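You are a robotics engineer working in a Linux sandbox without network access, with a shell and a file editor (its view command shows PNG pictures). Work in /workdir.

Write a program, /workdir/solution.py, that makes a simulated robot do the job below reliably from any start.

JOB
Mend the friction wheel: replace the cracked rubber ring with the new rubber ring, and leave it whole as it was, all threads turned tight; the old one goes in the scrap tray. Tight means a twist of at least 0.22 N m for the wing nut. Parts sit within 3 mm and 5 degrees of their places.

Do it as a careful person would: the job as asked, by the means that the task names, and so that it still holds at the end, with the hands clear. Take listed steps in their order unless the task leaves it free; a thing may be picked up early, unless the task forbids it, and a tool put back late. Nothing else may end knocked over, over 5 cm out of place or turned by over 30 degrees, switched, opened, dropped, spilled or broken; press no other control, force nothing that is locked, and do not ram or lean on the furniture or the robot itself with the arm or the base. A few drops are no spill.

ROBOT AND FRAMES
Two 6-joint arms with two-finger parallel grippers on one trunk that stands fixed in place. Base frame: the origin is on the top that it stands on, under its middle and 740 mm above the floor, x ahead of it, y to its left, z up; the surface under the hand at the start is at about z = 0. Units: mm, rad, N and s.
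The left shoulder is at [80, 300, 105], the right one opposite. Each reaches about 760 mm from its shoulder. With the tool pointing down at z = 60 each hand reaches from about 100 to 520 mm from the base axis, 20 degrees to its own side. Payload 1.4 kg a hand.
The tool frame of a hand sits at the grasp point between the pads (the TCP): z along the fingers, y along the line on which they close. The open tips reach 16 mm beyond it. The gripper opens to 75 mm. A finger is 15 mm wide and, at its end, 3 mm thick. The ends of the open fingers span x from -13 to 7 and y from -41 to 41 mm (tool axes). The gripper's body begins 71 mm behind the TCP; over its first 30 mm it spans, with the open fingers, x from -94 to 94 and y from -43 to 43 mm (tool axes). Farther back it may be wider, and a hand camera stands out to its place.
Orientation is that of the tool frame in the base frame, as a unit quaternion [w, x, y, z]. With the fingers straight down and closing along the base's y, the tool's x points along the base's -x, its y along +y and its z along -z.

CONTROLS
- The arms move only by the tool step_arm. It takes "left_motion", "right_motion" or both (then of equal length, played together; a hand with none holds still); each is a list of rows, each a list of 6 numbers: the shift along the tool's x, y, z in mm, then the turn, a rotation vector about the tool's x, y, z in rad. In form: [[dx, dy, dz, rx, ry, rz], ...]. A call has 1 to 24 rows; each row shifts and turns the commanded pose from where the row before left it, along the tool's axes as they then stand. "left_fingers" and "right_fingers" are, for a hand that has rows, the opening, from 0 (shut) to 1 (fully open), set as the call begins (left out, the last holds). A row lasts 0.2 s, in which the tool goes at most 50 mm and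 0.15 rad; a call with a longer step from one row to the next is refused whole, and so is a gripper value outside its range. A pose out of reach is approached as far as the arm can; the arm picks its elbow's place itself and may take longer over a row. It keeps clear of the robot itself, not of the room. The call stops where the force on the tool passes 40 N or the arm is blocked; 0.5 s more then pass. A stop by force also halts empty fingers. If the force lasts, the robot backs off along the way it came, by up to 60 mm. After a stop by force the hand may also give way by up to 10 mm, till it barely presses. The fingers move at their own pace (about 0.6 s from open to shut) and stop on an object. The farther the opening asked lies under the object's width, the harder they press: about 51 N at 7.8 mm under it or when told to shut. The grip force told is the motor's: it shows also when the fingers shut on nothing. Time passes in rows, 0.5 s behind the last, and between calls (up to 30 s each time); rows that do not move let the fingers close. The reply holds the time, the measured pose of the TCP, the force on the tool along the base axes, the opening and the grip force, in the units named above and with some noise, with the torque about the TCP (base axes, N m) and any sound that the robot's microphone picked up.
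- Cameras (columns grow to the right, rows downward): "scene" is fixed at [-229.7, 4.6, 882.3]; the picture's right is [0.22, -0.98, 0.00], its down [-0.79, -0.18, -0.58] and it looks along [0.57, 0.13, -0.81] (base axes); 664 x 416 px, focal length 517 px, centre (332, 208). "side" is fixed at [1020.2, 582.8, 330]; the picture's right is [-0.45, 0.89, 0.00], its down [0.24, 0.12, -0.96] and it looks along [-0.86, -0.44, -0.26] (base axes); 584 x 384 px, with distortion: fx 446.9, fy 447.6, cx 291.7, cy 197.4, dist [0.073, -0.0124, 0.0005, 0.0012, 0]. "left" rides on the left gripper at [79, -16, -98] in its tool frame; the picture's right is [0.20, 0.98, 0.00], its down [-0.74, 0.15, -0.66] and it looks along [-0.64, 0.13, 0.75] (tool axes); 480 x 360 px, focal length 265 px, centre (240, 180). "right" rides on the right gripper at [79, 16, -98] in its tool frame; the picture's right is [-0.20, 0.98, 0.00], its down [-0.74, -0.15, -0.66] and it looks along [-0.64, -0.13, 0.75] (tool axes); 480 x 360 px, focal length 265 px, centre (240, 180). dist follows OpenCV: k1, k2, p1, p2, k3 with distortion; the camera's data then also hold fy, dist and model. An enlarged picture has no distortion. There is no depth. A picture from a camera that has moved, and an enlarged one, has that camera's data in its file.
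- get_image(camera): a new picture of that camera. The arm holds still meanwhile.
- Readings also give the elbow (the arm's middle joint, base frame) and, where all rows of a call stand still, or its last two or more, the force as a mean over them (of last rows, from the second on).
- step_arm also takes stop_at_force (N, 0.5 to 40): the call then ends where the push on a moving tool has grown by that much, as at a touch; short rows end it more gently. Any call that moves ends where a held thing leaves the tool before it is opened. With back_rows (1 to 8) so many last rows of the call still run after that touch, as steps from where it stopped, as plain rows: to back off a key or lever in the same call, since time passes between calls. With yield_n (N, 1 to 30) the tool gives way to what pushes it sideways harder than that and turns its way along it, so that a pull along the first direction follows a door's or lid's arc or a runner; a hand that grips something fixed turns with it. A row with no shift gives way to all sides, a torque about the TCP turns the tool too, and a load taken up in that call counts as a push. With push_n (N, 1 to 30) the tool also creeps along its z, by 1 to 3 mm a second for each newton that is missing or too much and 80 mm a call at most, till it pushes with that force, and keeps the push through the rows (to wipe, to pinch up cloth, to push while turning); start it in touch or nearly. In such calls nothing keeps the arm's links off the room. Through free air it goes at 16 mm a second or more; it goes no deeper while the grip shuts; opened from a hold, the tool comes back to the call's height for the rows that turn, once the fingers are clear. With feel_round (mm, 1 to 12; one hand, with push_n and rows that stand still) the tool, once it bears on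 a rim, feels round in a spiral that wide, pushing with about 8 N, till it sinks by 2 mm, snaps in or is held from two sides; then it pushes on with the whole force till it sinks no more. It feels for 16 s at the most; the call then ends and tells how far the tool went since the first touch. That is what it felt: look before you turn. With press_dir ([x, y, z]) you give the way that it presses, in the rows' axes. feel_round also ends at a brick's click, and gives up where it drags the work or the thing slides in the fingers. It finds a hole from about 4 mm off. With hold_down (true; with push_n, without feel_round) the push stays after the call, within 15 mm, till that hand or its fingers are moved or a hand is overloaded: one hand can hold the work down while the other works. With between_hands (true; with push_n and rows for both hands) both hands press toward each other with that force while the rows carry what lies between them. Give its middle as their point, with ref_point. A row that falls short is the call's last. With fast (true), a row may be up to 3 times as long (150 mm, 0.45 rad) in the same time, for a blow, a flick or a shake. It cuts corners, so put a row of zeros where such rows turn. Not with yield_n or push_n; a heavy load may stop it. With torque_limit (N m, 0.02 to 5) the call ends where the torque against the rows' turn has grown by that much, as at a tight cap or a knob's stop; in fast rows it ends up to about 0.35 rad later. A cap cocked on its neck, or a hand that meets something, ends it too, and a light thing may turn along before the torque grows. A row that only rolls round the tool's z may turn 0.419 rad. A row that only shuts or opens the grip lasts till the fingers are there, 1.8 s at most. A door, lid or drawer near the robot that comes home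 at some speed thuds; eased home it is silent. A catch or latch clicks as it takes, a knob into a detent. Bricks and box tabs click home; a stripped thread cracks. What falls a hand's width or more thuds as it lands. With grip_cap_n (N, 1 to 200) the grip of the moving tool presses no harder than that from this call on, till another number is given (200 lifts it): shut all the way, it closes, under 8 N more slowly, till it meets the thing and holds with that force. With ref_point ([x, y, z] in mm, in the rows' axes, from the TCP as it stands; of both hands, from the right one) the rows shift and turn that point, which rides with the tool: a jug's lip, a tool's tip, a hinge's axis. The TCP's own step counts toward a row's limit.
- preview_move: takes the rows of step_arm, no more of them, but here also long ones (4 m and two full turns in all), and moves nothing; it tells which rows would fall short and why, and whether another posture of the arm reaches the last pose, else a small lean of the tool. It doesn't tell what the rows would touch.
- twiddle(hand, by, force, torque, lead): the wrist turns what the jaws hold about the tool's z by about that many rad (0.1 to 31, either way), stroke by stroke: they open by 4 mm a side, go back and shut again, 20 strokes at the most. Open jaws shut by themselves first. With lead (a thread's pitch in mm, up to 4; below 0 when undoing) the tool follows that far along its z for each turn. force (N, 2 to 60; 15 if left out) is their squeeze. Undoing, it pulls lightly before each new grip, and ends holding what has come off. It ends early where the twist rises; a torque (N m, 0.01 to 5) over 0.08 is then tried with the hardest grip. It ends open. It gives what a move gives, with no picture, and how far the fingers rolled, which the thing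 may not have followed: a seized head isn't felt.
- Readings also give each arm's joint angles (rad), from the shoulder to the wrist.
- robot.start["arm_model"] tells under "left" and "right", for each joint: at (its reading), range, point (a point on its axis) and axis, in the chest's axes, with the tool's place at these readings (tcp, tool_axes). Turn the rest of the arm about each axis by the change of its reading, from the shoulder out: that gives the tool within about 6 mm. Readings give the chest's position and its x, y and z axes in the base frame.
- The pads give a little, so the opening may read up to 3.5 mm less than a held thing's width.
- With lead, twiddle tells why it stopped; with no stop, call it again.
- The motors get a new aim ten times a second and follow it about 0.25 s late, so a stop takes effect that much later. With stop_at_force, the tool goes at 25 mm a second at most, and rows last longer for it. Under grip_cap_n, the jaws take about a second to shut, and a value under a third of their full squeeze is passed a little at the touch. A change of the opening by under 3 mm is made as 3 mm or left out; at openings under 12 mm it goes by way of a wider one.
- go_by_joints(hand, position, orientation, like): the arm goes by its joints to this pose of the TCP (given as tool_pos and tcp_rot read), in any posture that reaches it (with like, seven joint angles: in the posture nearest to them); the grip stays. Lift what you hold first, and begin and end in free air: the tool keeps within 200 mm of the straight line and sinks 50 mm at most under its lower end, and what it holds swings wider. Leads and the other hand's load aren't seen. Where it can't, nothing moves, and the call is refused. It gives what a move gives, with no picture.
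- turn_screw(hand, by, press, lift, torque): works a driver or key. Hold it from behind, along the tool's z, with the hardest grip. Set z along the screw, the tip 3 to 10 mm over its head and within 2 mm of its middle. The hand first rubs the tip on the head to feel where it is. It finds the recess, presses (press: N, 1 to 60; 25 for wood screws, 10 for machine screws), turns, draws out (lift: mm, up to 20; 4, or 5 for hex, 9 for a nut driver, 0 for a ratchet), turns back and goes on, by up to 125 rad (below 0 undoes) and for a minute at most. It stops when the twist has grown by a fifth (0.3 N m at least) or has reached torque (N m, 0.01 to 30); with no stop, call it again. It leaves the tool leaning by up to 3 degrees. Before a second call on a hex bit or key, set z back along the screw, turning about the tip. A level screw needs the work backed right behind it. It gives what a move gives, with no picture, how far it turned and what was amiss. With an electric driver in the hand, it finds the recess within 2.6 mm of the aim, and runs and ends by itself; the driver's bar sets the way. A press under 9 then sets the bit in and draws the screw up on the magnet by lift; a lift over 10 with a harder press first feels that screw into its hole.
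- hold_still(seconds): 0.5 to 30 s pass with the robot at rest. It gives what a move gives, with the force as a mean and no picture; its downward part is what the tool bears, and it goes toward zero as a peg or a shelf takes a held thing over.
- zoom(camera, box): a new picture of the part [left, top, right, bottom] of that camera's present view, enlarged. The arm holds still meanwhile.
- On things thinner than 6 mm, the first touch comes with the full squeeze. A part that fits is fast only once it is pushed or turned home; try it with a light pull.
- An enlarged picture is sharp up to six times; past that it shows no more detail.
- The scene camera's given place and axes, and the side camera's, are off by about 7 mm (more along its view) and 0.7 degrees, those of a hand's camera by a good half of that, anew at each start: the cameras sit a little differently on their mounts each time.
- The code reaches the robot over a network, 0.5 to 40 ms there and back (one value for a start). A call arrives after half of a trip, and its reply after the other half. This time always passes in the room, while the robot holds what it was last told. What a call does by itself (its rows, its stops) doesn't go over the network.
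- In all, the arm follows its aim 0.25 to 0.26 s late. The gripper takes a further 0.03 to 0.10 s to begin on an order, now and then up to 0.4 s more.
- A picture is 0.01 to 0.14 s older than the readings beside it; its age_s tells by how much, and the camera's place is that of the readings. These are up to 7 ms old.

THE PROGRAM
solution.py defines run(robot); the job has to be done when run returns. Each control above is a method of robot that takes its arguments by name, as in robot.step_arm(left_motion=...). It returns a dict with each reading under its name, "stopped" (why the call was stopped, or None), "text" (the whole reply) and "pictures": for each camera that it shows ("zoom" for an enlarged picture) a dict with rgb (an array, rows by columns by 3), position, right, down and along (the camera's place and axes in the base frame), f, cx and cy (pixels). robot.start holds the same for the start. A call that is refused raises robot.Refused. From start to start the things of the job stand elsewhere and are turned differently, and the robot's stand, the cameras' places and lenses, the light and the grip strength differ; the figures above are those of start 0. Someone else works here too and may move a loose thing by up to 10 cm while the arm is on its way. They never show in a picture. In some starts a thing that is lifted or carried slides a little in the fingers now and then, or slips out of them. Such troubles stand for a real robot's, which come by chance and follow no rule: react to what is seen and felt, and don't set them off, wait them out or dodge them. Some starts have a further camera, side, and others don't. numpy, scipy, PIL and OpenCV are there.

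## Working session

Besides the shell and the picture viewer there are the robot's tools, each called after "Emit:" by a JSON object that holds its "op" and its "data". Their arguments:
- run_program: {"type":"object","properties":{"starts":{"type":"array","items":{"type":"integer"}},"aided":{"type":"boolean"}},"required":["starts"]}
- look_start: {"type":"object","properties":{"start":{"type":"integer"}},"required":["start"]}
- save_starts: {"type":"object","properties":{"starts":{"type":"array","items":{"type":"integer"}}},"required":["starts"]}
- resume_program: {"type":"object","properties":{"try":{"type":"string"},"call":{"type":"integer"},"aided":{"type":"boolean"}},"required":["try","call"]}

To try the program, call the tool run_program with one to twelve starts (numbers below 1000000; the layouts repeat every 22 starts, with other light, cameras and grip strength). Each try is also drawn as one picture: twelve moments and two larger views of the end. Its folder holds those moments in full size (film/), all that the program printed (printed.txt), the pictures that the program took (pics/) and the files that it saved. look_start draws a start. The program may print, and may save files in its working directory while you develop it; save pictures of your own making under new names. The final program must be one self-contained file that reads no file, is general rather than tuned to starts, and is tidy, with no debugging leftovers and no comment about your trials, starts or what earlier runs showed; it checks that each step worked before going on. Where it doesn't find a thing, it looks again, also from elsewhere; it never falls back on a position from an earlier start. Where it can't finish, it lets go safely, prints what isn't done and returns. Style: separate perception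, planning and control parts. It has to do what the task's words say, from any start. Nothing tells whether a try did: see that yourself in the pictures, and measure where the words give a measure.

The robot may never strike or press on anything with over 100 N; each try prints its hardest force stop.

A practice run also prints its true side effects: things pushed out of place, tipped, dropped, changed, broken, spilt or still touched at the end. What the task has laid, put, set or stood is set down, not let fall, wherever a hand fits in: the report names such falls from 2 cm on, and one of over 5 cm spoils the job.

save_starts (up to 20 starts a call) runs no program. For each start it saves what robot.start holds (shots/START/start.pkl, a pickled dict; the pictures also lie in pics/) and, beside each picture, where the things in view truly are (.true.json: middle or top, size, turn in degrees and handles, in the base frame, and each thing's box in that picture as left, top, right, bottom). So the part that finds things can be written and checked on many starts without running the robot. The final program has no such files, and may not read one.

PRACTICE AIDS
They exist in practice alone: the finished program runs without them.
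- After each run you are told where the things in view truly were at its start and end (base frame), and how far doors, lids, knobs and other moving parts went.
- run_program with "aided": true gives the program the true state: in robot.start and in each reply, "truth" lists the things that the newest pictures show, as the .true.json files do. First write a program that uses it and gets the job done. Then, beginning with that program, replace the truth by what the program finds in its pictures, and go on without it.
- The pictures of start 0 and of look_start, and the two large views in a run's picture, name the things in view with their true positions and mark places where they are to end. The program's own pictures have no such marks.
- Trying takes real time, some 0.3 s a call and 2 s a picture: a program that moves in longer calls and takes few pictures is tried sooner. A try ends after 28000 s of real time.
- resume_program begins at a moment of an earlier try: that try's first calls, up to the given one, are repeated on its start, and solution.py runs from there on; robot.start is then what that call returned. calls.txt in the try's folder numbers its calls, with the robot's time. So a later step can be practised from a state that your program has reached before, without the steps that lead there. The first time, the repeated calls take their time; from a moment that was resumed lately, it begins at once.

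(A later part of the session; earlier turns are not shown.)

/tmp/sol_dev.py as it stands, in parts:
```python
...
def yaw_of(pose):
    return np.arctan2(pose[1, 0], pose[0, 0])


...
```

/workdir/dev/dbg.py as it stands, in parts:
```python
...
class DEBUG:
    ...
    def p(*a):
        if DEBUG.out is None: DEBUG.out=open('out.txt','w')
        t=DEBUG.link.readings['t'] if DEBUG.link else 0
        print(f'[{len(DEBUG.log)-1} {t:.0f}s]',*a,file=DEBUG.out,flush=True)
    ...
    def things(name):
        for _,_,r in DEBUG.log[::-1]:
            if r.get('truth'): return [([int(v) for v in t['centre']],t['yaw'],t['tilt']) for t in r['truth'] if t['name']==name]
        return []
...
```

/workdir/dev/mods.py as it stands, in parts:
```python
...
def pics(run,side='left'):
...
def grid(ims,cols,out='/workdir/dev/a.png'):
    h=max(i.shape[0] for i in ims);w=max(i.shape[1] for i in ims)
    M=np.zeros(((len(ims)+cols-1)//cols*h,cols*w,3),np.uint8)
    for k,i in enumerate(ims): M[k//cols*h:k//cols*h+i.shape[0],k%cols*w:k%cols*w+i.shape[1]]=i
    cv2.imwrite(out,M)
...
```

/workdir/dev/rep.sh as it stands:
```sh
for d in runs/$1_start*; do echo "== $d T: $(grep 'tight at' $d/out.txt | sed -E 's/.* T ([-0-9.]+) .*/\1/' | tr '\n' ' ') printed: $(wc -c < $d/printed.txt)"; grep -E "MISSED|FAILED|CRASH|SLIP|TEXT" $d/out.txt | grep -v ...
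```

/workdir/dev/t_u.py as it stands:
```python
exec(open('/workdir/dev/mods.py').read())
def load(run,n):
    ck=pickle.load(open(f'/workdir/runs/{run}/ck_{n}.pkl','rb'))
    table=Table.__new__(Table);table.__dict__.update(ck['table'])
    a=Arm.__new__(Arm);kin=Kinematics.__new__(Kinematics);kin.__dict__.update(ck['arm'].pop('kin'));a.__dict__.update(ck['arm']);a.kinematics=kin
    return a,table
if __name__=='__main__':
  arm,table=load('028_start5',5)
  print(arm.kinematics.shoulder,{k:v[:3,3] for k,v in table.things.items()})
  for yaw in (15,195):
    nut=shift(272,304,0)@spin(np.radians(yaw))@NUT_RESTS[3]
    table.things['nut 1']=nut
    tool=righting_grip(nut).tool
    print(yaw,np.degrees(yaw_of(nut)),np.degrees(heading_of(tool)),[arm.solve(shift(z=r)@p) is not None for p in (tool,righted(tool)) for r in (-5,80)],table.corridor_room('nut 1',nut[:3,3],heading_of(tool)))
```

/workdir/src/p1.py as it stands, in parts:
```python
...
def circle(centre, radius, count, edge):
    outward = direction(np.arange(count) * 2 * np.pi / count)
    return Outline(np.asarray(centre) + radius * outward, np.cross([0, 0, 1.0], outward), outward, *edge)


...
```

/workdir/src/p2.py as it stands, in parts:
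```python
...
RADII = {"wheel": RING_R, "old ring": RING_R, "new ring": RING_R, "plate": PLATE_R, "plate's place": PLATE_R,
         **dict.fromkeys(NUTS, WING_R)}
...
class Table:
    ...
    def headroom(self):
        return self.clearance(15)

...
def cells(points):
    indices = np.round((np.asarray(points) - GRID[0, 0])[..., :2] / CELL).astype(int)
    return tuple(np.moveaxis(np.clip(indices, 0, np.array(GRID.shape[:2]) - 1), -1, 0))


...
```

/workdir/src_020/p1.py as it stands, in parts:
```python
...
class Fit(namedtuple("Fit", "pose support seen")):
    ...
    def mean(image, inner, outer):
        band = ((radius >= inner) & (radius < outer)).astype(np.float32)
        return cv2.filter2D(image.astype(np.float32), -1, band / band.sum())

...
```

Emit:
{"op": "run_program", "data": {"starts": [78,83,86,88,89,90,91,92,93,94,95,96]}}

```text
start 78: the program ran to its end; ended at 1006 s after 550 calls; force stops 0; side effects: none; picture: runs/035_start78/film.png
truly, at the start (base frame, mm): new rubber ring middle [205.0, 28.0, 8.0], turned -14.0 degrees; clamp plate middle [403.0, 233.0, 56.0], turned -135.0 degrees; wing nut middle [371.0, 202.0, 59.0], turned -135.0 degrees; wing nut middle [447.0, 222.0, 59.0], turned -135.0 degrees; wing nut middle [391.0, 277.0, 59.0], turned -135.0 degrees; cracked rubber ring middle [403.0, 233.0, 38.0], turned -135.0 degrees; scrap top [595.0, 374.0, 4.0], turned -107.0 degrees; scrap tray middle [595.0, 374.0, 15.0], turned -107.0 degrees; leaflet middle [679.0, 77.0, 133.0], turned -132.0 degrees
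truly, at the end (base frame, mm): new rubber ring middle [403.0, 233.0, 38.0], turned 10.0 degrees; clamp plate middle [403.0, 234.0, 56.0], turned -135.0 degrees; wing nut middle [371.0, 202.0, 58.0], turned -133.0 degrees; wing nut middle [447.0, 222.0, 58.0], turned -127.0 degrees; wing nut middle [391.0, 277.0, 58.0], turned -109.0 degrees; cracked rubber ring middle [588.0, 373.0, 12.0], turned -66.0 degrees; scrap top [595.0, 374.0, 4.0], turned -107.0 degrees; scrap tray middle [595.0, 374.0, 15.0], turned -107.0 degrees

start 83: the program ran to its end; ended at 1105 s after 594 calls; force stops 0; side effects: none; picture: runs/035_start83/film.png
truly, at the start (base frame, mm): new rubber ring middle [255.0, -23.0, 8.0], turned -18.0 degrees; clamp plate middle [403.0, 163.0, 56.0], turned -135.0 degrees; wing nut middle [371.0, 131.0, 59.0], turned -135.0 degrees; wing nut middle [447.0, 151.0, 59.0], turned -135.0 degrees; wing nut middle [391.0, 206.0, 59.0], turned -135.0 degrees; cracked rubber ring middle [403.0, 163.0, 38.0], turned -135.0 degrees; scrap top [534.0, 366.0, 4.0], turned -122.0 degrees; scrap tray middle [534.0, 366.0, 15.0], turned -122.0 degrees; leaflet middle [679.0, -44.0, 133.0], turned -133.0 degrees
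truly, at the end (base frame, mm): new rubber ring middle [403.0, 163.0, 38.0], turned 10.0 degrees; clamp plate middle [403.0, 163.0, 56.0], turned -135.0 degrees; wing nut middle [371.0, 131.0, 58.0], turned -68.0 degrees; wing nut middle [447.0, 151.0, 58.0], turned 29.0 degrees; wing nut middle [391.0, 206.0, 58.0], turned -136.0 degrees; cracked rubber ring middle [524.0, 366.0, 12.0], turned -135.0 degrees; scrap top [534.0, 366.0, 4.0], turned -122.0 degrees; scrap tray middle [534.0, 366.0, 15.0], turned -122.0 degrees

start 86: the program ran to its end; ended at 1125 s after 617 calls; force stops 0; side effects: none; picture: runs/035_start86/film.png
truly, at the start (base frame, mm): new rubber ring middle [252.0, -234.0, 8.0], turned 130.0 degrees; clamp plate middle [368.0, 127.0, 56.0], turned -135.0 degrees; wing nut middle [336.0, 95.0, 59.0], turned -135.0 degrees; wing nut middle [411.0, 116.0, 59.0], turned -135.0 degrees; wing nut middle [356.0, 171.0, 59.0], turned -135.0 degrees; cracked rubber ring middle [368.0, 127.0, 38.0], turned -135.0 degrees; scrap top [518.0, 392.0, 4.0], turned -162.0 degrees; scrap tray middle [518.0, 392.0, 15.0], turned -162.0 degrees; leaflet middle [599.0, -9.0, 133.0], turned -117.0 degrees
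truly, at the end (base frame, mm): new rubber ring middle [368.0, 127.0, 38.0], turned -171.0 degrees; clamp plate middle [368.0, 127.0, 56.0], turned -135.0 degrees; wing nut middle [336.0, 95.0, 58.0], turned 32.0 degrees; wing nut middle [411.0, 116.0, 58.0], turned -37.0 degrees; wing nut middle [356.0, 171.0, 58.0], turned -144.0 degrees; cracked rubber ring middle [518.0, 394.0, 12.0], turned -176.0 degrees; scrap top [518.0, 392.0, 4.0], turned -162.0 degrees; scrap tray middle [518.0, 392.0, 15.0], turned -162.0 degrees

start 88: the program ran to its end; ended at 1113 s after 614 calls; force stops 0; side effects: none; picture: runs/035_start88/film.png
truly, at the start (base frame, mm): new rubber ring middle [258.0, -267.0, 8.0], turned 77.0 degrees; clamp plate middle [332.0, 92.0, 56.0], turned -135.0 degrees; wing nut middle [301.0, 60.0, 59.0], turned -135.0 degrees; wing nut middle [376.0, 80.0, 59.0], turned -135.0 degrees; wing nut middle [321.0, 135.0, 59.0], turned -135.0 degrees; cracked rubber ring middle [332.0, 92.0, 38.0], turned -135.0 degrees; scrap top [446.0, 331.0, 4.0], turned -147.0 degrees; scrap tray middle [446.0, 331.0, 15.0], turned -147.0 degrees; leaflet middle [606.0, -34.0, 133.0], turned -135.0 degrees
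truly, at the end (base frame, mm): new rubber ring middle [333.0, 92.0, 38.0], turned 167.0 degrees; clamp plate middle [332.0, 92.0, 56.0], turned -135.0 degrees; wing nut middle [301.0, 60.0, 58.0], turned -98.0 degrees; wing nut middle [376.0, 80.0, 58.0], turned 27.0 degrees; wing nut middle [321.0, 135.0, 58.0], turned 33.0 degrees; cracked rubber ring middle [445.0, 334.0, 12.0], turned -102.0 degrees; scrap top [446.0, 331.0, 4.0], turned -147.0 degrees; scrap tray middle [446.0, 331.0, 15.0], turned -147.0 degrees

start 89: the program ran to its end; ended at 1060 s after 580 calls; force stops 0; side effects: none; picture: runs/035_start89/film.png
truly, at the start (base frame, mm): new rubber ring middle [145.0, 78.0, 8.0], turned -43.0 degrees; clamp plate middle [332.0, 233.0, 56.0], turned -135.0 degrees; wing nut middle [301.0, 202.0, 59.0], turned -135.0 degrees; wing nut middle [376.0, 222.0, 59.0], turned -135.0 degrees; wing nut middle [321.0, 277.0, 59.0], turned -135.0 degrees; cracked rubber ring middle [332.0, 233.0, 38.0], turned -135.0 degrees; scrap top [473.0, 499.0, 4.0], turned -155.0 degrees; leaflet middle [591.0, 147.0, 133.0], turned -149.0 degrees; scrap tray middle [473.0, 499.0, 15.0], turned -155.0 degrees
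truly, at the end (base frame, mm): new rubber ring middle [332.0, 234.0, 38.0], turned -3.0 degrees; clamp plate middle [332.0, 233.0, 56.0], turned -135.0 degrees; wing nut middle [301.0, 202.0, 58.0], turned -136.0 degrees; wing nut middle [376.0, 222.0, 58.0], turned 100.0 degrees; wing nut middle [321.0, 277.0, 58.0], turned -117.0 degrees; cracked rubber ring middle [470.0, 500.0, 12.0], turned -24.0 degrees; scrap top [473.0, 499.0, 4.0], turned -155.0 degrees; scrap tray middle [473.0, 499.0, 15.0], turned -155.0 degrees; leaflet middle [617.0, 177.0, 133.0], turned -153.0 degrees

start 90: the program ran to its end; ended at 1070 s after 559 calls; force stops 0; side effects: none; picture: runs/035_start90/film.png
truly, at the start (base frame, mm): new rubber ring middle [147.0, -128.0, 8.0], turned -113.0 degrees; clamp plate middle [297.0, 127.0, 56.0], turned -135.0 degrees; wing nut middle [265.0, 95.0, 59.0], turned -135.0 degrees; wing nut middle [340.0, 116.0, 59.0], turned -135.0 degrees; wing nut middle [285.0, 171.0, 59.0], turned -135.0 degrees; cracked rubber ring middle [297.0, 127.0, 38.0], turned -135.0 degrees; scrap top [492.0, 270.0, 4.0], turned -167.0 degrees; scrap tray middle [492.0, 270.0, 15.0], turned -167.0 degrees; leaflet middle [551.0, -69.0, 133.0], turned -135.0 degrees
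truly, at the end (base frame, mm): new rubber ring middle [298.0, 128.0, 38.0], turned -77.0 degrees; clamp plate middle [296.0, 127.0, 56.0], turned -135.0 degrees; wing nut middle [265.0, 95.0, 58.0], turned 25.0 degrees; wing nut middle [340.0, 116.0, 58.0], turned 42.0 degrees; wing nut middle [285.0, 171.0, 58.0], turned 33.0 degrees; cracked rubber ring middle [488.0, 272.0, 12.0], turned -122.0 degrees; scrap top [492.0, 270.0, 4.0], turned -167.0 degrees; scrap tray middle [492.0, 270.0, 15.0], turned -167.0 degrees; leaflet middle [551.0, -69.0, 133.0], turned -135.0 degrees

start 91: the program ran to its end; ended at 1119 s after 600 calls; force stops 0; side effects: none; picture: runs/035_start91/film.png
truly, at the start (base frame, mm): new rubber ring middle [203.0, -145.0, 8.0], turned 104.0 degrees; clamp plate middle [368.0, 198.0, 56.0], turned -135.0 degrees; wing nut middle [336.0, 166.0, 59.0], turned -135.0 degrees; wing nut middle [411.0, 186.0, 59.0], turned -135.0 degrees; wing nut middle [356.0, 241.0, 59.0], turned -135.0 degrees; cracked rubber ring middle [368.0, 198.0, 38.0], turned -135.0 degrees; scrap top [589.0, 397.0, 4.0], turned -145.0 degrees; scrap tray middle [589.0, 397.0, 15.0], turned -145.0 degrees; leaflet middle [617.0, 36.0, 133.0], turned -133.0 degrees
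truly, at the end (base frame, mm): new rubber ring middle [368.0, 198.0, 38.0], turned 147.0 degrees; clamp plate middle [367.0, 198.0, 56.0], turned -135.0 degrees; wing nut middle [336.0, 166.0, 58.0], turned 55.0 degrees; wing nut middle [411.0, 186.0, 58.0], turned -135.0 degrees; wing nut middle [356.0, 241.0, 58.0], turned -133.0 degrees; cracked rubber ring middle [584.0, 400.0, 12.0], turned -6.0 degrees; scrap top [589.0, 397.0, 4.0], turned -145.0 degrees; scrap tray middle [589.0, 397.0, 15.0], turned -145.0 degrees

start 92: the program ran to its end; ended at 1064 s after 575 calls; force stops 0; side effects: none; picture: runs/035_start92/film.png
truly, at the start (base frame, mm): new rubber ring middle [200.0, 57.0, 8.0], turned -154.0 degrees; clamp plate middle [438.0, 198.0, 56.0], turned -135.0 degrees; wing nut middle [407.0, 166.0, 59.0], turned -135.0 degrees; wing nut middle [482.0, 186.0, 59.0], turned -135.0 degrees; wing nut middle [427.0, 241.0, 59.0], turned -135.0 degrees; cracked rubber ring middle [438.0, 198.0, 38.0], turned -135.0 degrees; scrap top [661.0, 441.0, 4.0], turned -151.0 degrees; scrap tray middle [661.0, 441.0, 15.0], turned -151.0 degrees; leaflet middle [612.0, -21.0, 133.0], turned -144.0 degrees
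truly, at the end (base frame, mm): new rubber ring middle [439.0, 199.0, 38.0], turned -100.0 degrees; clamp plate middle [438.0, 198.0, 56.0], turned -135.0 degrees; wing nut middle [407.0, 166.0, 58.0], turned 97.0 degrees; wing nut middle [482.0, 186.0, 58.0], turned -126.0 degrees; wing nut middle [427.0, 241.0, 58.0], turned 60.0 degrees; cracked rubber ring middle [659.0, 446.0, 12.0], turned -175.0 degrees; scrap top [661.0, 441.0, 4.0], turned -151.0 degrees

start 93: the program ran to its end; ended at 1017 s after 547 calls; force stops 0; side effects: none; picture: runs/035_start93/film.png
truly, at the start (base frame, mm): new rubber ring middle [198.0, 40.0, 8.0], turned -148.0 degrees; clamp plate middle [403.0, 233.0, 56.0], turned -135.0 degrees; wing nut middle [371.0, 202.0, 59.0], turned -135.0 degrees; wing nut middle [447.0, 222.0, 59.0], turned -135.0 degrees; wing nut middle [391.0, 277.0, 59.0], turned -135.0 degrees; cracked rubber ring middle [403.0, 233.0, 38.0], turned -135.0 degrees; scrap top [561.0, 480.0, 4.0], turned -151.0 degrees; scrap tray middle [561.0, 480.0, 15.0], turned -151.0 degrees; leaflet middle [694.0, 121.0, 133.0], turned -126.0 degrees
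truly, at the end (base frame, mm): new rubber ring middle [404.0, 233.0, 38.0], turned -111.0 degrees; clamp plate middle [403.0, 234.0, 56.0], turned -135.0 degrees; wing nut middle [371.0, 202.0, 58.0], turned -133.0 degrees; wing nut middle [447.0, 222.0, 58.0], turned -157.0 degrees; wing nut middle [391.0, 277.0, 58.0], turned 97.0 degrees; cracked rubber ring middle [560.0, 480.0, 12.0], turned -165.0 degrees; scrap top [561.0, 480.0, 4.0], turned -151.0 degrees; scrap tray middle [561.0, 480.0, 15.0], turned -151.0 degrees

start 94: the program ran to its end; ended at 1136 s after 618 calls; force stops 0; side effects: none; picture: runs/035_start94/film.png
truly, at the start (base frame, mm): new rubber ring middle [264.0, -153.0, 8.0], turned -15.0 degrees; clamp plate middle [438.0, 198.0, 56.0], turned -135.0 degrees; wing nut middle [407.0, 166.0, 59.0], turned -135.0 degrees; wing nut middle [482.0, 186.0, 59.0], turned -135.0 degrees; wing nut middle [427.0, 241.0, 59.0], turned -135.0 degrees; cracked rubber ring middle [438.0, 198.0, 38.0], turned -135.0 degrees; scrap top [613.0, 403.0, 4.0], turned -160.0 degrees; scrap tray middle [613.0, 403.0, 15.0], turned -160.0 degrees; leaflet middle [692.0, 66.0, 133.0], turned -136.0 degrees
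truly, at the end (base frame, mm): new rubber ring middle [439.0, 198.0, 38.0], turned 44.0 degrees; clamp plate middle [439.0, 198.0, 56.0], turned -135.0 degrees; wing nut middle [407.0, 166.0, 58.0], turned -142.0 degrees; wing nut middle [482.0, 186.0, 58.0], turned -132.0 degrees; wing nut middle [427.0, 241.0, 58.0], turned 53.0 degrees; cracked rubber ring middle [614.0, 405.0, 12.0], turned -169.0 degrees; scrap top [613.0, 403.0, 4.0], turned -160.0 degrees

start 95: the program ran to its end; ended at 1039 s after 572 calls; force stops 0; side effects: none; picture: runs/035_start95/film.png
truly, at the start (base frame, mm): new rubber ring middle [205.0, -6.0, 8.0], turned -135.0 degrees; clamp plate middle [403.0, 163.0, 56.0], turned -135.0 degrees; wing nut middle [371.0, 131.0, 59.0], turned -135.0 degrees; wing nut middle [447.0, 151.0, 59.0], turned -135.0 degrees; wing nut middle [391.0, 206.0, 59.0], turned -135.0 degrees; cracked rubber ring middle [403.0, 163.0, 38.0], turned -135.0 degrees; scrap top [531.0, 432.0, 4.0], turned -110.0 degrees; scrap tray middle [531.0, 432.0, 15.0], turned -110.0 degrees; leaflet middle [625.0, -74.0, 133.0], turned -133.0 degrees
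truly, at the end (base frame, mm): new rubber ring middle [404.0, 163.0, 38.0], turned -98.0 degrees; clamp plate middle [403.0, 163.0, 56.0], turned -135.0 degrees; wing nut middle [371.0, 131.0, 58.0], turned 36.0 degrees; wing nut middle [447.0, 151.0, 58.0], turned -138.0 degrees; wing nut middle [391.0, 206.0, 58.0], turned -136.0 degrees; cracked rubber ring middle [522.0, 432.0, 12.0], turned -73.0 degrees; scrap top [531.0, 432.0, 4.0], turned -110.0 degrees; scrap tray middle [531.0, 432.0, 15.0], turned -110.0 degrees

start 96: the program ran to its end; ended at 1076 s after 582 calls; force stops 0; side effects: none; picture: runs/035_start96/film.png
truly, at the start (base frame, mm): new rubber ring middle [261.0, 30.0, 8.0], turned -8.0 degrees; clamp plate middle [438.0, 198.0, 56.0], turned -135.0 degrees; wing nut middle [407.0, 166.0, 59.0], turned -135.0 degrees; wing nut middle [482.0, 186.0, 59.0], turned -135.0 degrees; wing nut middle [427.0, 241.0, 59.0], turned -135.0 degrees; cracked rubber ring middle [438.0, 198.0, 38.0], turned -135.0 degrees; scrap top [653.0, 319.0, 4.0], turned -118.0 degrees; scrap tray middle [653.0, 319.0, 15.0], turned -118.0 degrees; leaflet middle [606.0, -94.0, 133.0], turned -135.0 degrees
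truly, at the end (base frame, mm): new rubber ring middle [438.0, 199.0, 38.0], turned 46.0 degrees; clamp plate middle [439.0, 199.0, 56.0], turned -135.0 degrees; wing nut middle [407.0, 166.0, 58.0], turned -135.0 degrees; wing nut middle [482.0, 186.0, 58.0], turned -131.0 degrees; wing nut middle [427.0, 241.0, 58.0], turned -131.0 degrees; cracked rubber ring middle [650.0, 314.0, 12.0], turned -71.0 degrees; scrap top [653.0, 319.0, 4.0], turned -118.0 degrees; leaflet middle [606.0, -94.0, 133.0], turned -135.0 degrees
```

```bash
cd /workdir && sh dev/rep.sh 035; cat > dev/marg.py <<'E'
import glob,re,sys,collections,numpy as np
D=collections.defaultdict(list)
for f in [g for a in sys.argv[1:] for g in glob.glob(f'/workdir/runs/{a}_start*/out.txt')]:
    for m in re.finditer(r'\[(\d+) \d+s\]   ~holds (\S+) (\S+)',open(f).read()):
        D[m[2]].append((float(m[3]),f.split('/')[-2][4:].replace('start','')+'@'+m[1]))
for k,v in sorted(D.items()):
    v.sort();print(k,len(v),'med %.2f'%v[len(v)//2][0],v[:4])
E
python dev/marg.py 035
```

```text
== runs/035_start78 T: 0.67 0.67 0.64 0.6 0.63 0.62  printed: 0
[515 962s] TEXT ["left hand out of reach, approached as far as the arm can: row 1 (row 1: the arm can't take that pose from this posture; short by 0.0 mm and 0.07 rad)"] 29.7
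== runs/035_start83 T: 0.59 0.54 0.66 0.6 0.63 0.73  printed: 0
== runs/035_start86 T: 0.82 0.53 0.66 0.66 0.53 0.56  printed: 0
[41 61s] MISSED the new ring isn't where it was
== runs/035_start88 T: 0.53 0.61 0.65 0.57 0.7 0.56  printed: 0
[46 65s] TEXT ['stopped in row 1 (right hand): the held thing left the tool; the commanded pose is now the measured one'] 0.0
[46 65s] SLIP new ring [ 256.4 -278.1   22.5] yaw 7 tilt 4.9 []
[46 65s] MISSED the new ring slipped out of the fingers
== runs/035_start89 T: 0.57 0.6 0.63 0.74 0.83 0.68  printed: 0
[174 400s] MISSED the nut 3 didn't come to rest on the table
== runs/035_start90 T: 0.57 0.59 0.64 0.7 0.61 0.74  printed: 0
== runs/035_start91 T: 0.8 0.55 0.55 0.75 0.53 0.55  printed: 0
== runs/035_start92 T: 0.65 0.7 0.68 0.73 0.58 0.57  printed: 0
[233 480s] MISSED the old ring didn't go down into its place
[479 881s] MISSED the fingers came down on nut 3
== runs/035_start93 T: 0.64 0.59 0.58 0.6 0.62 0.56  printed: 0
== runs/035_start94 T: 0.62 0.66 0.8 0.54 0.65 0.54  printed: 0
== runs/035_start95 T: 0.57 0.54 0.6 0.85 0.64 0.6  printed: 0
== runs/035_start96 T: 0.57 0.53 0.53 0.61 0.54 0.59  printed: 0
[233 474s] MISSED the old ring didn't go down into its place
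[346 598s] MISSED the fingers came down on nut 1
attempt>fetch_new_ring>calibrate_camera 6 med 1.60 [(1.48, '88@53'), (1.56, '94@34'), (1.58, '86@34'), (1.6, '86@49')]
attempt>get_ready>calibrate_camera 13 med 1.51 [(0.82, '95@4'), (1.35, '78@4'), (1.39, '92@4'), (1.46, '89@4')]
attempt>get_ready>find_wheel 72 med 1.50 [(1.24, '88@10'), (1.27, '89@12'), (1.34, '93@8'), (1.35, '93@10')]
attempt>take_off_nut>sight_stud 36 med 1.71 [(1.08, '83@136'), (1.53, '78@132'), (1.54, '89@133'), (1.59, '78@32')]
fetch_new_ring>pick_ring>fit_ring 7 med 2.40 [(0.0, '86@38'), (0.07, '86@41'), (2.36, '88@41'), (2.4, '88@57')]
get_ready>locate>find_wheel 12 med 1.60 [(1.41, '78@6'), (1.48, '93@6'), (1.51, '90@6'), (1.54, '94@6')]
locate>find_plate>fit_plate 48 med 1.88 [(1.64, '93@312'), (1.69, '88@245'), (1.7, '78@301'), (1.71, '93@185')]
locate>find_ring>fit_ring 72 med 1.85 [(1.46, '78@212'), (1.46, '88@303'), (1.5, '92@213'), (1.54, '93@213')]
put_plate>refit_load>fit_plate 14 med 1.82 [(1.69, '88@349'), (1.77, '89@297'), (1.78, '78@287'), (1.8, '90@294')]
put_ring>refit_load>fit_ring 30 med 2.06 [(1.66, '90@226'), (1.66, '93@260'), (1.72, '88@315'), (1.8, '89@266')]
run>attempt>inspect 13 med 1.71 [(1.59, '90@551'), (1.61, '89@574'), (1.61, '94@612'), (1.62, '78@544')]
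scrap_old_ring>pick_ring>fit_ring 12 med 2.03 [(1.37, '83@220'), (1.61, '92@215'), (1.67, '94@260'), (1.75, '93@215')]
screw_on_nut>pick_nut>find_nut 36 med 1.57 [(1.4, '89@473'), (1.43, '88@368'), (1.43, '90@315'), (1.43, '90@380')]
screw_on_nut>start_nut>fit_stud 76 med 1.30 [(0.95, '93@454'), (1.0, '78@454'), (1.05, '83@467'), (1.05, '83@492')]
seat_new_ring>pick_ring>fit_ring 12 med 2.40 [(2.25, '92@266'), (2.31, '90@251'), (2.35, '94@294'), (2.37, '89@259')]
seat_plate>pick_plate>fit_plate 12 med 1.81 [(1.63, '88@341'), (1.69, '93@286'), (1.72, '92@299'), (1.75, '96@293')]
stand_nut>locate_nut>find_nut 72 med 1.54 [(1.43, '92@81'), (1.46, '88@136'), (1.46, '90@82'), (1.46, '92@449')]
start_nut>refit_load>fit_held_nut 38 med 1.86 [(1.6, '78@375'), (1.67, '88@375'), (1.69, '88@508'), (1.69, '90@456')]
survey>locate>find_tray 12 med 1.67 [(1.65, '78@20'), (1.67, '83@20'), (1.67, '86@20'), (1.67, '88@23')]
take_off_nut>refit_load>fit_held_nut 36 med 1.96 [(1.6, '93@67'), (1.63, '88@227'), (1.71, '88@123'), (1.86, '91@208')]
take_off_plate>pick_plate>fit_plate 12 med 1.85 [(1.61, '93@187'), (1.82, '78@186'), (1.82, '88@247'), (1.82, '90@190')]
take_off_plate>refit_load>fit_plate 12 med 1.85 [(1.77, '88@254'), (1.8, '89@201'), (1.8, '94@240'), (1.8, '96@195')]
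tray_floor>locate>find_tray 38 med 1.67 [(1.58, '83@253'), (1.64, '83@228'), (1.64, '96@223'), (1.65, '90@213')]
```

View /workdir/runs/035_start89/film.png

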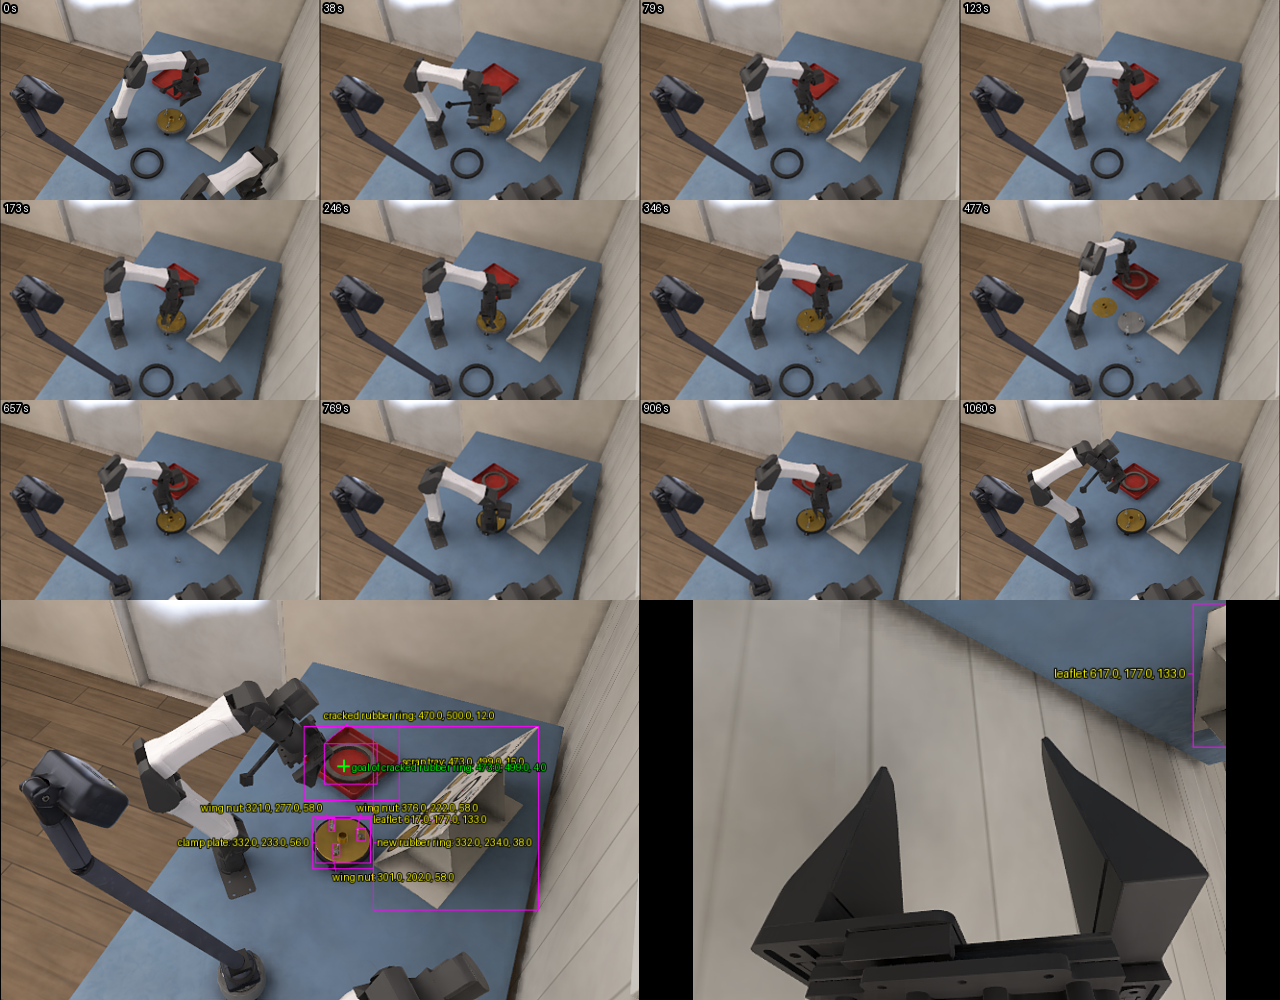

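```bash
cd /workdir && grep -E "set down|MISSED" runs/035_start89/out.txt | cut -c1-200; for s in 92 96; do grep -E "plan old|put old|MISSED|refit" runs/035_start$s/out.txt | sed -n 5,14p | cut -c1-200; done; cat > dev/t_x.py <<'E'
exec(open('/workdir/dev/t_u.py').read().split("if __name__")[0])
L=pickle.load(open('runs/035_start89/log.pkl','rb'))
for i in range(166,186):
    c,a,r=L[i]
    if c=='step_arm': print(i,r['t'],len(a['left_motion']),np.array(r.get('left_tool_pos')),np.array(r.get('left_contact_force')),np.array(r.get('left_wrist_torque')),r.get('left_opening'),np.array(r.get('left_joint angles')),r['stopped'])
arm,table=load('035_start89',12)
for k,v in table.things.items(): print(k,v[:3,3],np.degrees(yaw_of(v)))
im=np.dstack([table.low*120,np.clip(table.headroom(),0,255),(table.headroom()>125)*120]).astype(np.uint8)
im=cv2.resize(im[::-1,::-1],None,fx=4,fy=4,interpolation=cv2.INTER_NEAREST)
for k,v in table.things.items():
    i,j=cells(v[:3,3]);cv2.circle(im,(int((299-j)*4),int((179-i)*4)),int(RADII.get(k,100)*0.8),(255,255,255),1)
cv2.imwrite('dev/a.png',im)
E
python dev/t_x.py
```

```text
[76 158s] set down nut 1 gap 2.3  o 14.5 F [ 1.1 -0.6  9. ] T -0.01 p [275.2 115.2  18.6] h -0 None
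[126 281s] set down nut 2 gap 5.5  o 14.5 F [ 1.1 -1.   7.7] T 0.02 p [284.6  39.4  20.4] h 0 None
[174 400s] set down nut 3 gap 18.3  o 14.5 F [ 1.2 -0.7  8.2] T -0.01 p [240.1 -21.6  34.4] h -0 None
[174 400s] MISSED the nut 3 didn't come to rest on the table
[184 414s] set down nut 3 gap 3.3  o 14.5 F [-0.2  1.   6.3] T 0.01 p [284.8 519.7  19.5] h -10 None
[211 444s] set down plate gap -0.0  o 25.8 F [1.6 0.3 6.8] T -0.06 p [246.2 396.   19.8] h -0 []
[170 406s]   ~holds take_off_nut>refit_load>fit_held_nut 2.00 [24 40] [31 40]
[170 406s] refit [ 2.1  0.1 -1.5 -0.  -0.  -0. ]
[197 435s]   ~holds take_off_plate>refit_load>fit_plate 1.88 [131  24  24  22  22  25] [131  40  26  32  32  32]
[197 435s] refit [-0.2  0.5 -0.1 -0.1  0.6  0.3]
[213 453s] plan old ring (0.65, -1, 12, 23) roll 40
[225 475s]   ~holds put_ring>refit_load>fit_ring 2.48 [65 67] [65 68]
[225 475s] refit [-2.4  0.   0.4 -0.   0.   0. ]
[233 480s] put old ring gap 22.0  o 14.9 F [-0.3  0.1 -0.7] T 0.01 p [648.6 380.5  40.9] h -14 []
[233 480s] MISSED the old ring didn't go down into its place
[238 490s]   ~holds put_ring>refit_load>fit_ring 2.48 [65 67] [65 68]
[168 396s]   ~holds take_off_nut>refit_load>fit_held_nut 1.97 [23 36] [28 36]
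[168 396s] refit [ 1.2  0.2  1.5  0.  -0.5 -0. ]
[195 427s]   ~holds take_off_plate>refit_load>fit_plate 1.80 [126  12  27  21  25  22] [126  39  27  32  32  32]
[195 427s] refit [-0.5 -0.8  0.2  0.1  0.4 -0.1]
[212 446s] plan old ring (0.55, 1, 13, 17) roll -30
[225 468s]   ~holds put_ring>refit_load>fit_ring 2.21 [50 66] [62 69]
[225 468s] refit [-1.3  2.3 -0.8 -0.5 -0.  -0. ]
[233 474s] put old ring gap 20.2  o 16.2 F [-4.5 -0.7 -2.7] T 0.01 p [635.4 377.6  45.3] h 3 []
[233 474s] MISSED the old ring didn't go down into its place
[238 483s]   ~holds put_ring>refit_load>fit_ring 2.21 [51 65] [62 69]
166 389.2 13 [375.5 223.1  79.5] [-2.7 -0.1 -2.5] [-0.04 -0.02  0.04] 14.5 [0.11 0.27 0.   1.7  1.23 1.59 1.46] None
167 390.2 2 [377.4 223.7  95.5] [ 0.1  0.4 -0.4] [-0.03 -0.03  0.  ] 14.5 [0.11 0.27 0.   1.64 1.29 1.58 1.46] None
169 395.9 24 [241.4 -15.   64.6] [-0.2 -0.4  1. ] [ 0.06 -0.01  0.01] 14.5 [1.05 0.58 0.   1.32 1.28 1.58 0.01] None
170 397.1 3 [240.3 -14.8  34.6] [-1.  -0.7  0.5] [-0.02  0.02  0.  ] 14.5 [1.05 0.59 0.   1.42 1.16 1.58 0.01] None
171 397.8 1 [241.6 -14.5  33.6] [ 0.7 -1.3  0.7] [-0.04 -0.03 -0.02] 14.5 [1.05 0.59 0.   1.43 1.15 1.58 0.01] None
172 398.6 1 [241.6 -15.3  32.2] [ 1.1 -1.2  5. ] [-0.03  0.07  0.01] 14.5 [1.05 0.59 0.   1.43 1.14 1.58 0.01] None
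173 399.3 1 [241.7 -15.5  31.9] [ 1.1 -1.6  6.5] [0.01 0.06 0.03] 14.5 [1.05 0.58 0.   1.44 1.13 1.58 0.01] None
174 400.1 1 [241.9 -15.7  31.6] [ 1.2 -0.7  8.2] [-0.01  0.09 -0.01] 14.5 [1.05 0.58 0.   1.45 1.12 1.58 0.01] None
175 402.1 7 [240.6 -11.9  91.1] [-2.   2.4 -1.7] [-0.04 -0.02 -0.01] 14.5 [1.05 0.58 0.   1.23 1.39 1.58 0.  ] None
176 407.6 24 [288.7 511.1  83.9] [1.3 1.6 0.3] [-0.02  0.04  0.01] 14.5 [-0.72  0.36  0.    1.57  1.24  1.58 -0.11] None
177 408.9 4 [288.5 511.6  33.2] [ 0.5 -0.3  0.6] [0.04 0.03 0.04] 14.5 [-0.73  0.4   0.    1.72  1.06  1.58 -0.11] None
178 409.7 1 [286.3 510.1  29.6] [ 0.  -0.9  0.2] [-0.04  0.01 -0.01] 14.5 [-0.73  0.4   0.    1.73  1.05  1.58 -0.11] None
179 410.4 1 [287.8 510.5  27.3] [-0.3  1.2  0.3] [-0.03  0.01  0.05] 14.5 [-0.72  0.41  0.    1.73  1.04  1.58 -0.11] None
180 411.2 1 [287.2 510.9  22.9] [ 0.1 -1.  -0.2] [-0.03  0.01 -0.02] 14.5 [-0.73  0.41  0.    1.75  1.02  1.58 -0.11] None
181 412.0 1 [287.6 510.8  20.2] [-0.7 -0.2  0.5] [0.   0.03 0.01] 14.5 [-0.73  0.41  0.    1.75  1.01  1.58 -0.11] None
182 412.7 1 [287.  511.4  17.9] [0.2 0.2 1.7] [ 0.02  0.   -0.03] 14.5 [-0.73  0.42  0.    1.76  1.    1.58 -0.11] None
183 413.5 1 [287.1 511.5  17.7] [0.  0.3 4.3] [ 0.04 -0.03  0.01] 14.5 [-0.73  0.42  0.    1.76  1.    1.58 -0.11] None
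184 414.2 1 [287.3 511.2  17.5] [-0.2  1.   6.3] [0.02 0.06 0.01] 14.5 [-0.73  0.42  0.    1.76  1.    1.58 -0.11] None
185 415.4 2 [289.8 507.4  17.7] [0.9 0.8 5.6] [-0.02  0.08 -0.01] 30.4 [-0.72  0.41  0.    1.76  1.    1.56 -0.11] None
wheel [333.58 236.39   0.  ] 105.0961817399552
old ring [333.58 236.39  30.  ] 105.0961817399552
plate [333.58 236.39  46.  ] 105.0961817399552
nut 1 [273.51 115.21   4.28] 117.0
nut 2 [282.93  40.22   6.06] 108.0
nut 3 [377.06 224.81  48.5 ] 105.0961817399552
tray [468.33 502.11   0.2 ] 25.000168555347916
new ring [147.66  80.52   3.19] 0.004124892798210104
plate's place [255. 400.   0.] 0.0
```

View /workdir/dev/a.png

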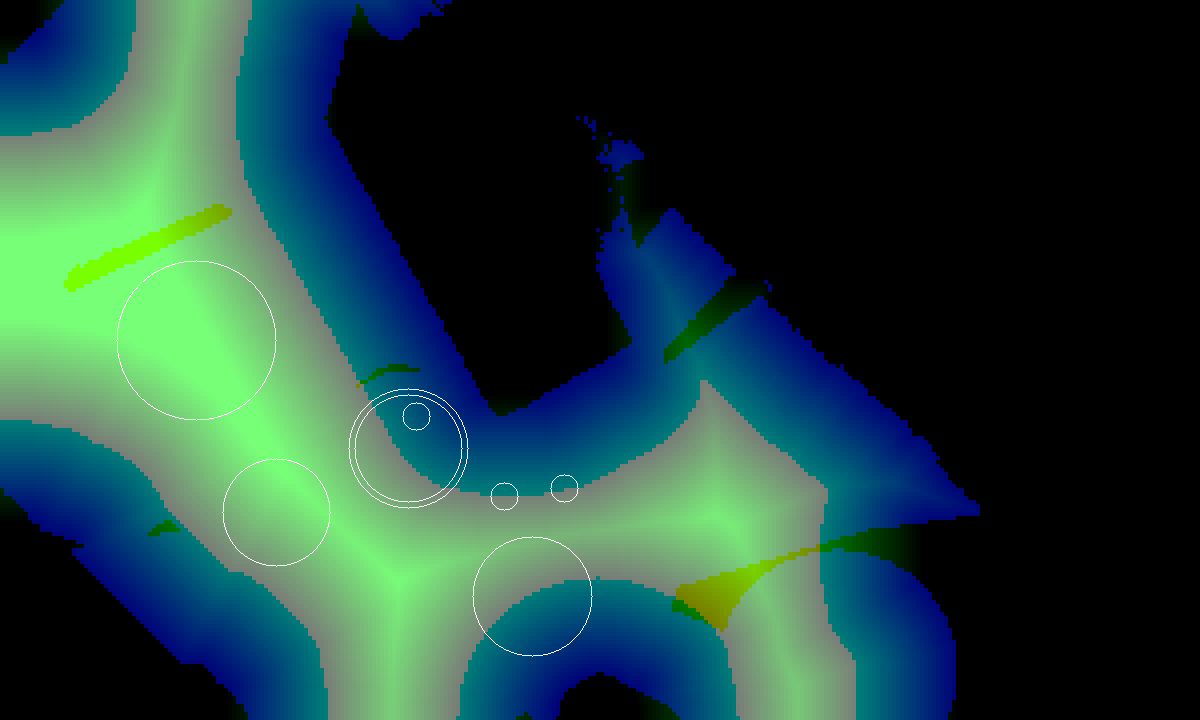

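```bash
cd /workdir && ls runs/035_start89/film && python - <<'E'
import cv2,glob,numpy as np
fs=sorted(glob.glob('runs/035_start89/film/*'))
ims=[cv2.imread(f) for f in fs]
print([i.shape for i in ims])
ref=ims[0]
for f,i in zip(fs,ims):
    if i.shape!=ref.shape: continue
    h,w=i.shape[:2]
    a=cv2.cvtColor(ref,6)[int(.35*h):int(.7*h),int(.76*w):int(.87*w)].astype(np.float32);b=cv2.cvtColor(i,6)[int(.35*h):int(.7*h),int(.76*w):int(.87*w)].astype(np.float32)
    print(f,np.abs(a-b).mean().round(1))
E
```

```text
00_0s.png
01_38s.png
02_79s.png
03_123s.png
04_173s.png
05_246s.png
06_346s.png
07_477s.png
08_657s.png
09_769s.png
10_906s.png
11_1060s.png
[(400, 640, 3), (400, 640, 3), (400, 640, 3), (400, 640, 3), (400, 640, 3), (400, 640, 3), (400, 640, 3), (400, 640, 3), (400, 640, 3), (400, 640, 3), (400, 640, 3), (400, 640, 3)]
runs/035_start89/film/00_0s.png 0.0
runs/035_start89/film/01_38s.png 4.5
runs/035_start89/film/02_79s.png 4.5
runs/035_start89/film/03_123s.png 4.5
runs/035_start89/film/04_173s.png 4.5
runs/035_start89/film/05_246s.png 4.5
runs/035_start89/film/06_346s.png 10.7
runs/035_start89/film/07_477s.png 10.7
runs/035_start89/film/08_657s.png 10.6
runs/035_start89/film/09_769s.png 10.6
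runs/035_start89/film/10_906s.png 10.6
runs/035_start89/film/11_1060s.png 9.8
```

```bash
cd /workdir && sed -n '/take off nut 3/,/@@@/p' runs/035_start89/out.txt | head -24 | cut -c1-170; cat > dev/t_x.py <<'E'
exec(open('/workdir/dev/t_u.py').read().split("if __name__")[0])
P=pics('035_start89')
sel=[p for p in P if 75<p.index<215]
print([p.index for p in sel])
L=pickle.load(open('runs/035_start89/log.pkl','rb'))
for i in range(126,146):
    c,a,r=L[i]
    if c=='step_arm': print(i,r['t'],len(a['left_motion']),np.array(r.get('left_tool_pos')),np.array(r.get('left_contact_force')),np.array(r.get('left_wrist_torque')),r.get('left_opening'),np.array(r.get('left_joint angles')),r['stopped'])
fs=sorted(glob.glob('runs/035_start89/film/*'))
grid([cv2.resize(cv2.imread(fs[k])[100:350,280:600],None,fx=3,fy=3) for k in (0,1,5,6)],2)
E
python dev/t_x.py; grep -l leaflet runs/*_start{1,23,45,67}/* 2>/dev/null | head
```

```text
[130 286s] ===== take off nut 3 (ck 12)
[133 290s] stud [84 37 21 17  0 24] [86 48 48 24  0 32] [-0.5  1.4  1.7]
[133 290s]   ~holds attempt>take_off_nut>sight_stud 1.54 [84 37 21 17  0 24] [86 48 48 24  0 32]
[136 292s] wings 45.0 51.16935708356286 None
[138 295s] wings 45.0 48.97668324128156 None
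[142 302s]   ~stroke 48.5  o 13.3 F [ 1.3 -1.4 -8.8] T -0.03 p [-0.3 -0.7  1.7] h 110 None
[143 306s]   ~regrip  o 30.4 F [-2.1  0.6 -0.5] T 0.01 p [0.1 1.1 0.8] h -90 None
[144 309s]   ~stroke 48.7  o 15.0 F [ 0.2 -0.9 -8.5] T -0.04 p [-0.7 -2.9  0.4] h 90 None
[145 313s]   ~regrip  o 29.9 F [-0.1 -0.3  0.4] T -0.01 p [1.1 0.4 1.1] h -90 None
[146 317s]   ~stroke 49.3  o 15.2 F [-0.5 -1.3 -8.2] T -0.02 p [-1.  -2.7  0.3] h 89 None
[147 320s]   ~regrip  o 30.1 F [ 0.5  0.3 -0.2] T 0.03 p [0.9 1.3 0.3] h -90 None
[148 324s]   ~stroke 49.9  o 15.4 F [-2.9 -1.5 -9.7] T -0.06 p [-1.  -2.9  0.2] h 90 None
[149 328s]   ~regrip  o 30.4 F [-1.1  0.6  0.8] T -0.01 p [-0.2 -0.6  1.3] h -90 None
[150 331s]   ~stroke 50.6  o 15.2 F [-1.9 -0.8 -8.3] T -0.03 p [-0.5 -1.3  1.4] h 90 None
[151 335s]   ~regrip  o 30.1 F [ 1.3 -0.6  1.6] T -0.03 p [ 0.2  0.  -0.9] h -90 None
[152 338s]   ~stroke 51.2  o 15.2 F [ -0.4  -1.9 -10.3] T -0.01 p [-0.9 -2.7 -0.7] h 90 None
[153 342s]   ~regrip  o 30.1 F [ 1.1 -0.4  0.8] T 0.05 p [-0.5  0.4  1.3] h -90 None
[154 346s]   ~stroke 51.8  o 14.3 F [-1.  -1.3 -6.6] T -0.07 p [-0.2 -1.4  1.5] h 89 None
[155 350s]   ~regrip  o 30.4 F [ 0.6 -0.1  0.7] T 0.0 p [-1.  -0.7 -0.2] h -90 None
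[156 353s]   ~stroke 52.4  o 14.5 F [ 0.1 -1.  -8.1] T -0.02 p [-0.7 -1.1 -0.3] h 89 None
[157 357s]   ~regrip  o 30.4 F [ 0.7 -0.3  0.8] T 0.03 p [-1.3  0.4 -0.4] h -90 None
[158 360s]   ~stroke 53.1  o 14.5 F [ 0.  -0.8 -7.7] T -0.06 p [-0.5 -1.7  0.1] h 90 None
[159 364s]   ~regrip  o 30.4 F [0.8 0.1 0.9] T 0.01 p [ 1.9 -1.1 -0.1] h -90 None
[160 367s]   ~stroke 53.7  o 14.5 F [-1.4 -1.6 -7.7] T 0.0 p [-0.8 -1.6 -1.3] h 90 None
[80, 83, 86, 88, 118, 130, 133, 136, 138, 168, 188, 191, 193, 195, 201]
126 281.1 1 [285.2  44.2  18. ] [ 1.1 -1.   7.7] [0.   0.09 0.02] 14.5 [0.85 0.52 0.   1.6  1.05 1.58 0.01] None
127 282.3 2 [288.6  47.   18.4] [ 1.4 -0.7  5.9] [ 0.03  0.08 -0.01] 30.4 [0.85 0.51 0.   1.61 1.04 1.6  0.01] None
128 284.3 7 [289.   46.1  82.9] [-0.2 -0.3 -0.3] [0.01 0.   0.  ] 30.4 [0.85 0.49 0.   1.39 1.3  1.59 0.  ] None
129 285.9 5 [285.4  43.2  58. ] [ 0.5 -0.2  0. ] [ 0.01 -0.01 -0.04] 30.4 [0.85 0.5  0.   1.47 1.21 1.58 0.01] None
131 287.4 4 [285.4  43.2  90.5] [-0.3  0.6 -0.9] [-0.01 -0.01 -0.03] 30.4 [0.85 0.5  0.   1.35 1.35 1.57 0.01] None
132 289.6 8 [378.2 223.   99.5] [ 2.4 -1.1 -0.3] [-0.01  0.01 -0.04] 30.4 [0.24 0.43 0.   1.41 1.34 1.58 0.02] None
134 290.6 2 [377.8 222.5  99.3] [-0.4  0.7  0.3] [-0.01 -0.01 -0.01] 30.4 [0.24 0.43 0.   1.42 1.34 1.58 0.02] None
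135 292.0 4 [376.  226.2  98.5] [ 1.4 -0.7  0.4] [ 0.03 -0.01  0.01] 30.4 [ 0.27  0.42  0.    1.44  1.34  1.58 -0.24] None
137 295.1 12 [376.  224.7  92.4] [ 1.6 -0.8 -0.2] [ 0.04  0.03 -0.02] 30.4 [0.13 0.35 0.   1.55 1.29 1.58 0.92] None
139 296.2 2 [376.4 225.1  92.8] [1.  0.8 0.1] [0.   0.04 0.  ] 30.4 [0.13 0.35 0.   1.55 1.29 1.58 0.93] None
140 297.8 5 [375.7 225.1  68.7] [-0.1 -0.3  1. ] [0.   0.01 0.  ] 30.4 [0.13 0.35 0.   1.64 1.19 1.58 0.94] None
141 298.7 1 [376.3 225.4  66.3] [ 2.9 -0.3  1. ] [-0.01  0.04  0.03] 30.4 [0.13 0.36 0.   1.64 1.19 1.58 0.93] None
142 301.7 11 [376.4 224.9  66.5] [ 1.3 -1.4 -8.8] [-0.13  0.1  -0.03] 13.3 [0.11 0.23 0.   1.8  1.17 1.58 1.81] None
143 305.8 16 [375.8 228.8  67.1] [-2.1  0.6 -0.5] [-0.04 -0.02  0.01] 30.4 [ 0.36  0.27  0.    1.75  1.16  1.58 -1.41] None
144 309.2 13 [376.  222.3  65.8] [ 0.2 -0.9 -8.5] [-0.05 -0.03 -0.04] 15.0 [0.11 0.29 0.   1.73 1.19 1.57 1.46] None
145 313.1 15 [376.8 228.1  67.4] [-0.1 -0.3  0.4] [ 0.04  0.01 -0.01] 29.9 [ 0.36  0.27  0.    1.75  1.16  1.58 -1.42] None
runs/005_start1/log.pkl
runs/017_start1/log.pkl
runs/018_start1/log.pkl
runs/025_start1/log.pkl
runs/026_start1/log.pkl
runs/028_start1/log.pkl
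runs/021_start23/log.pkl
```

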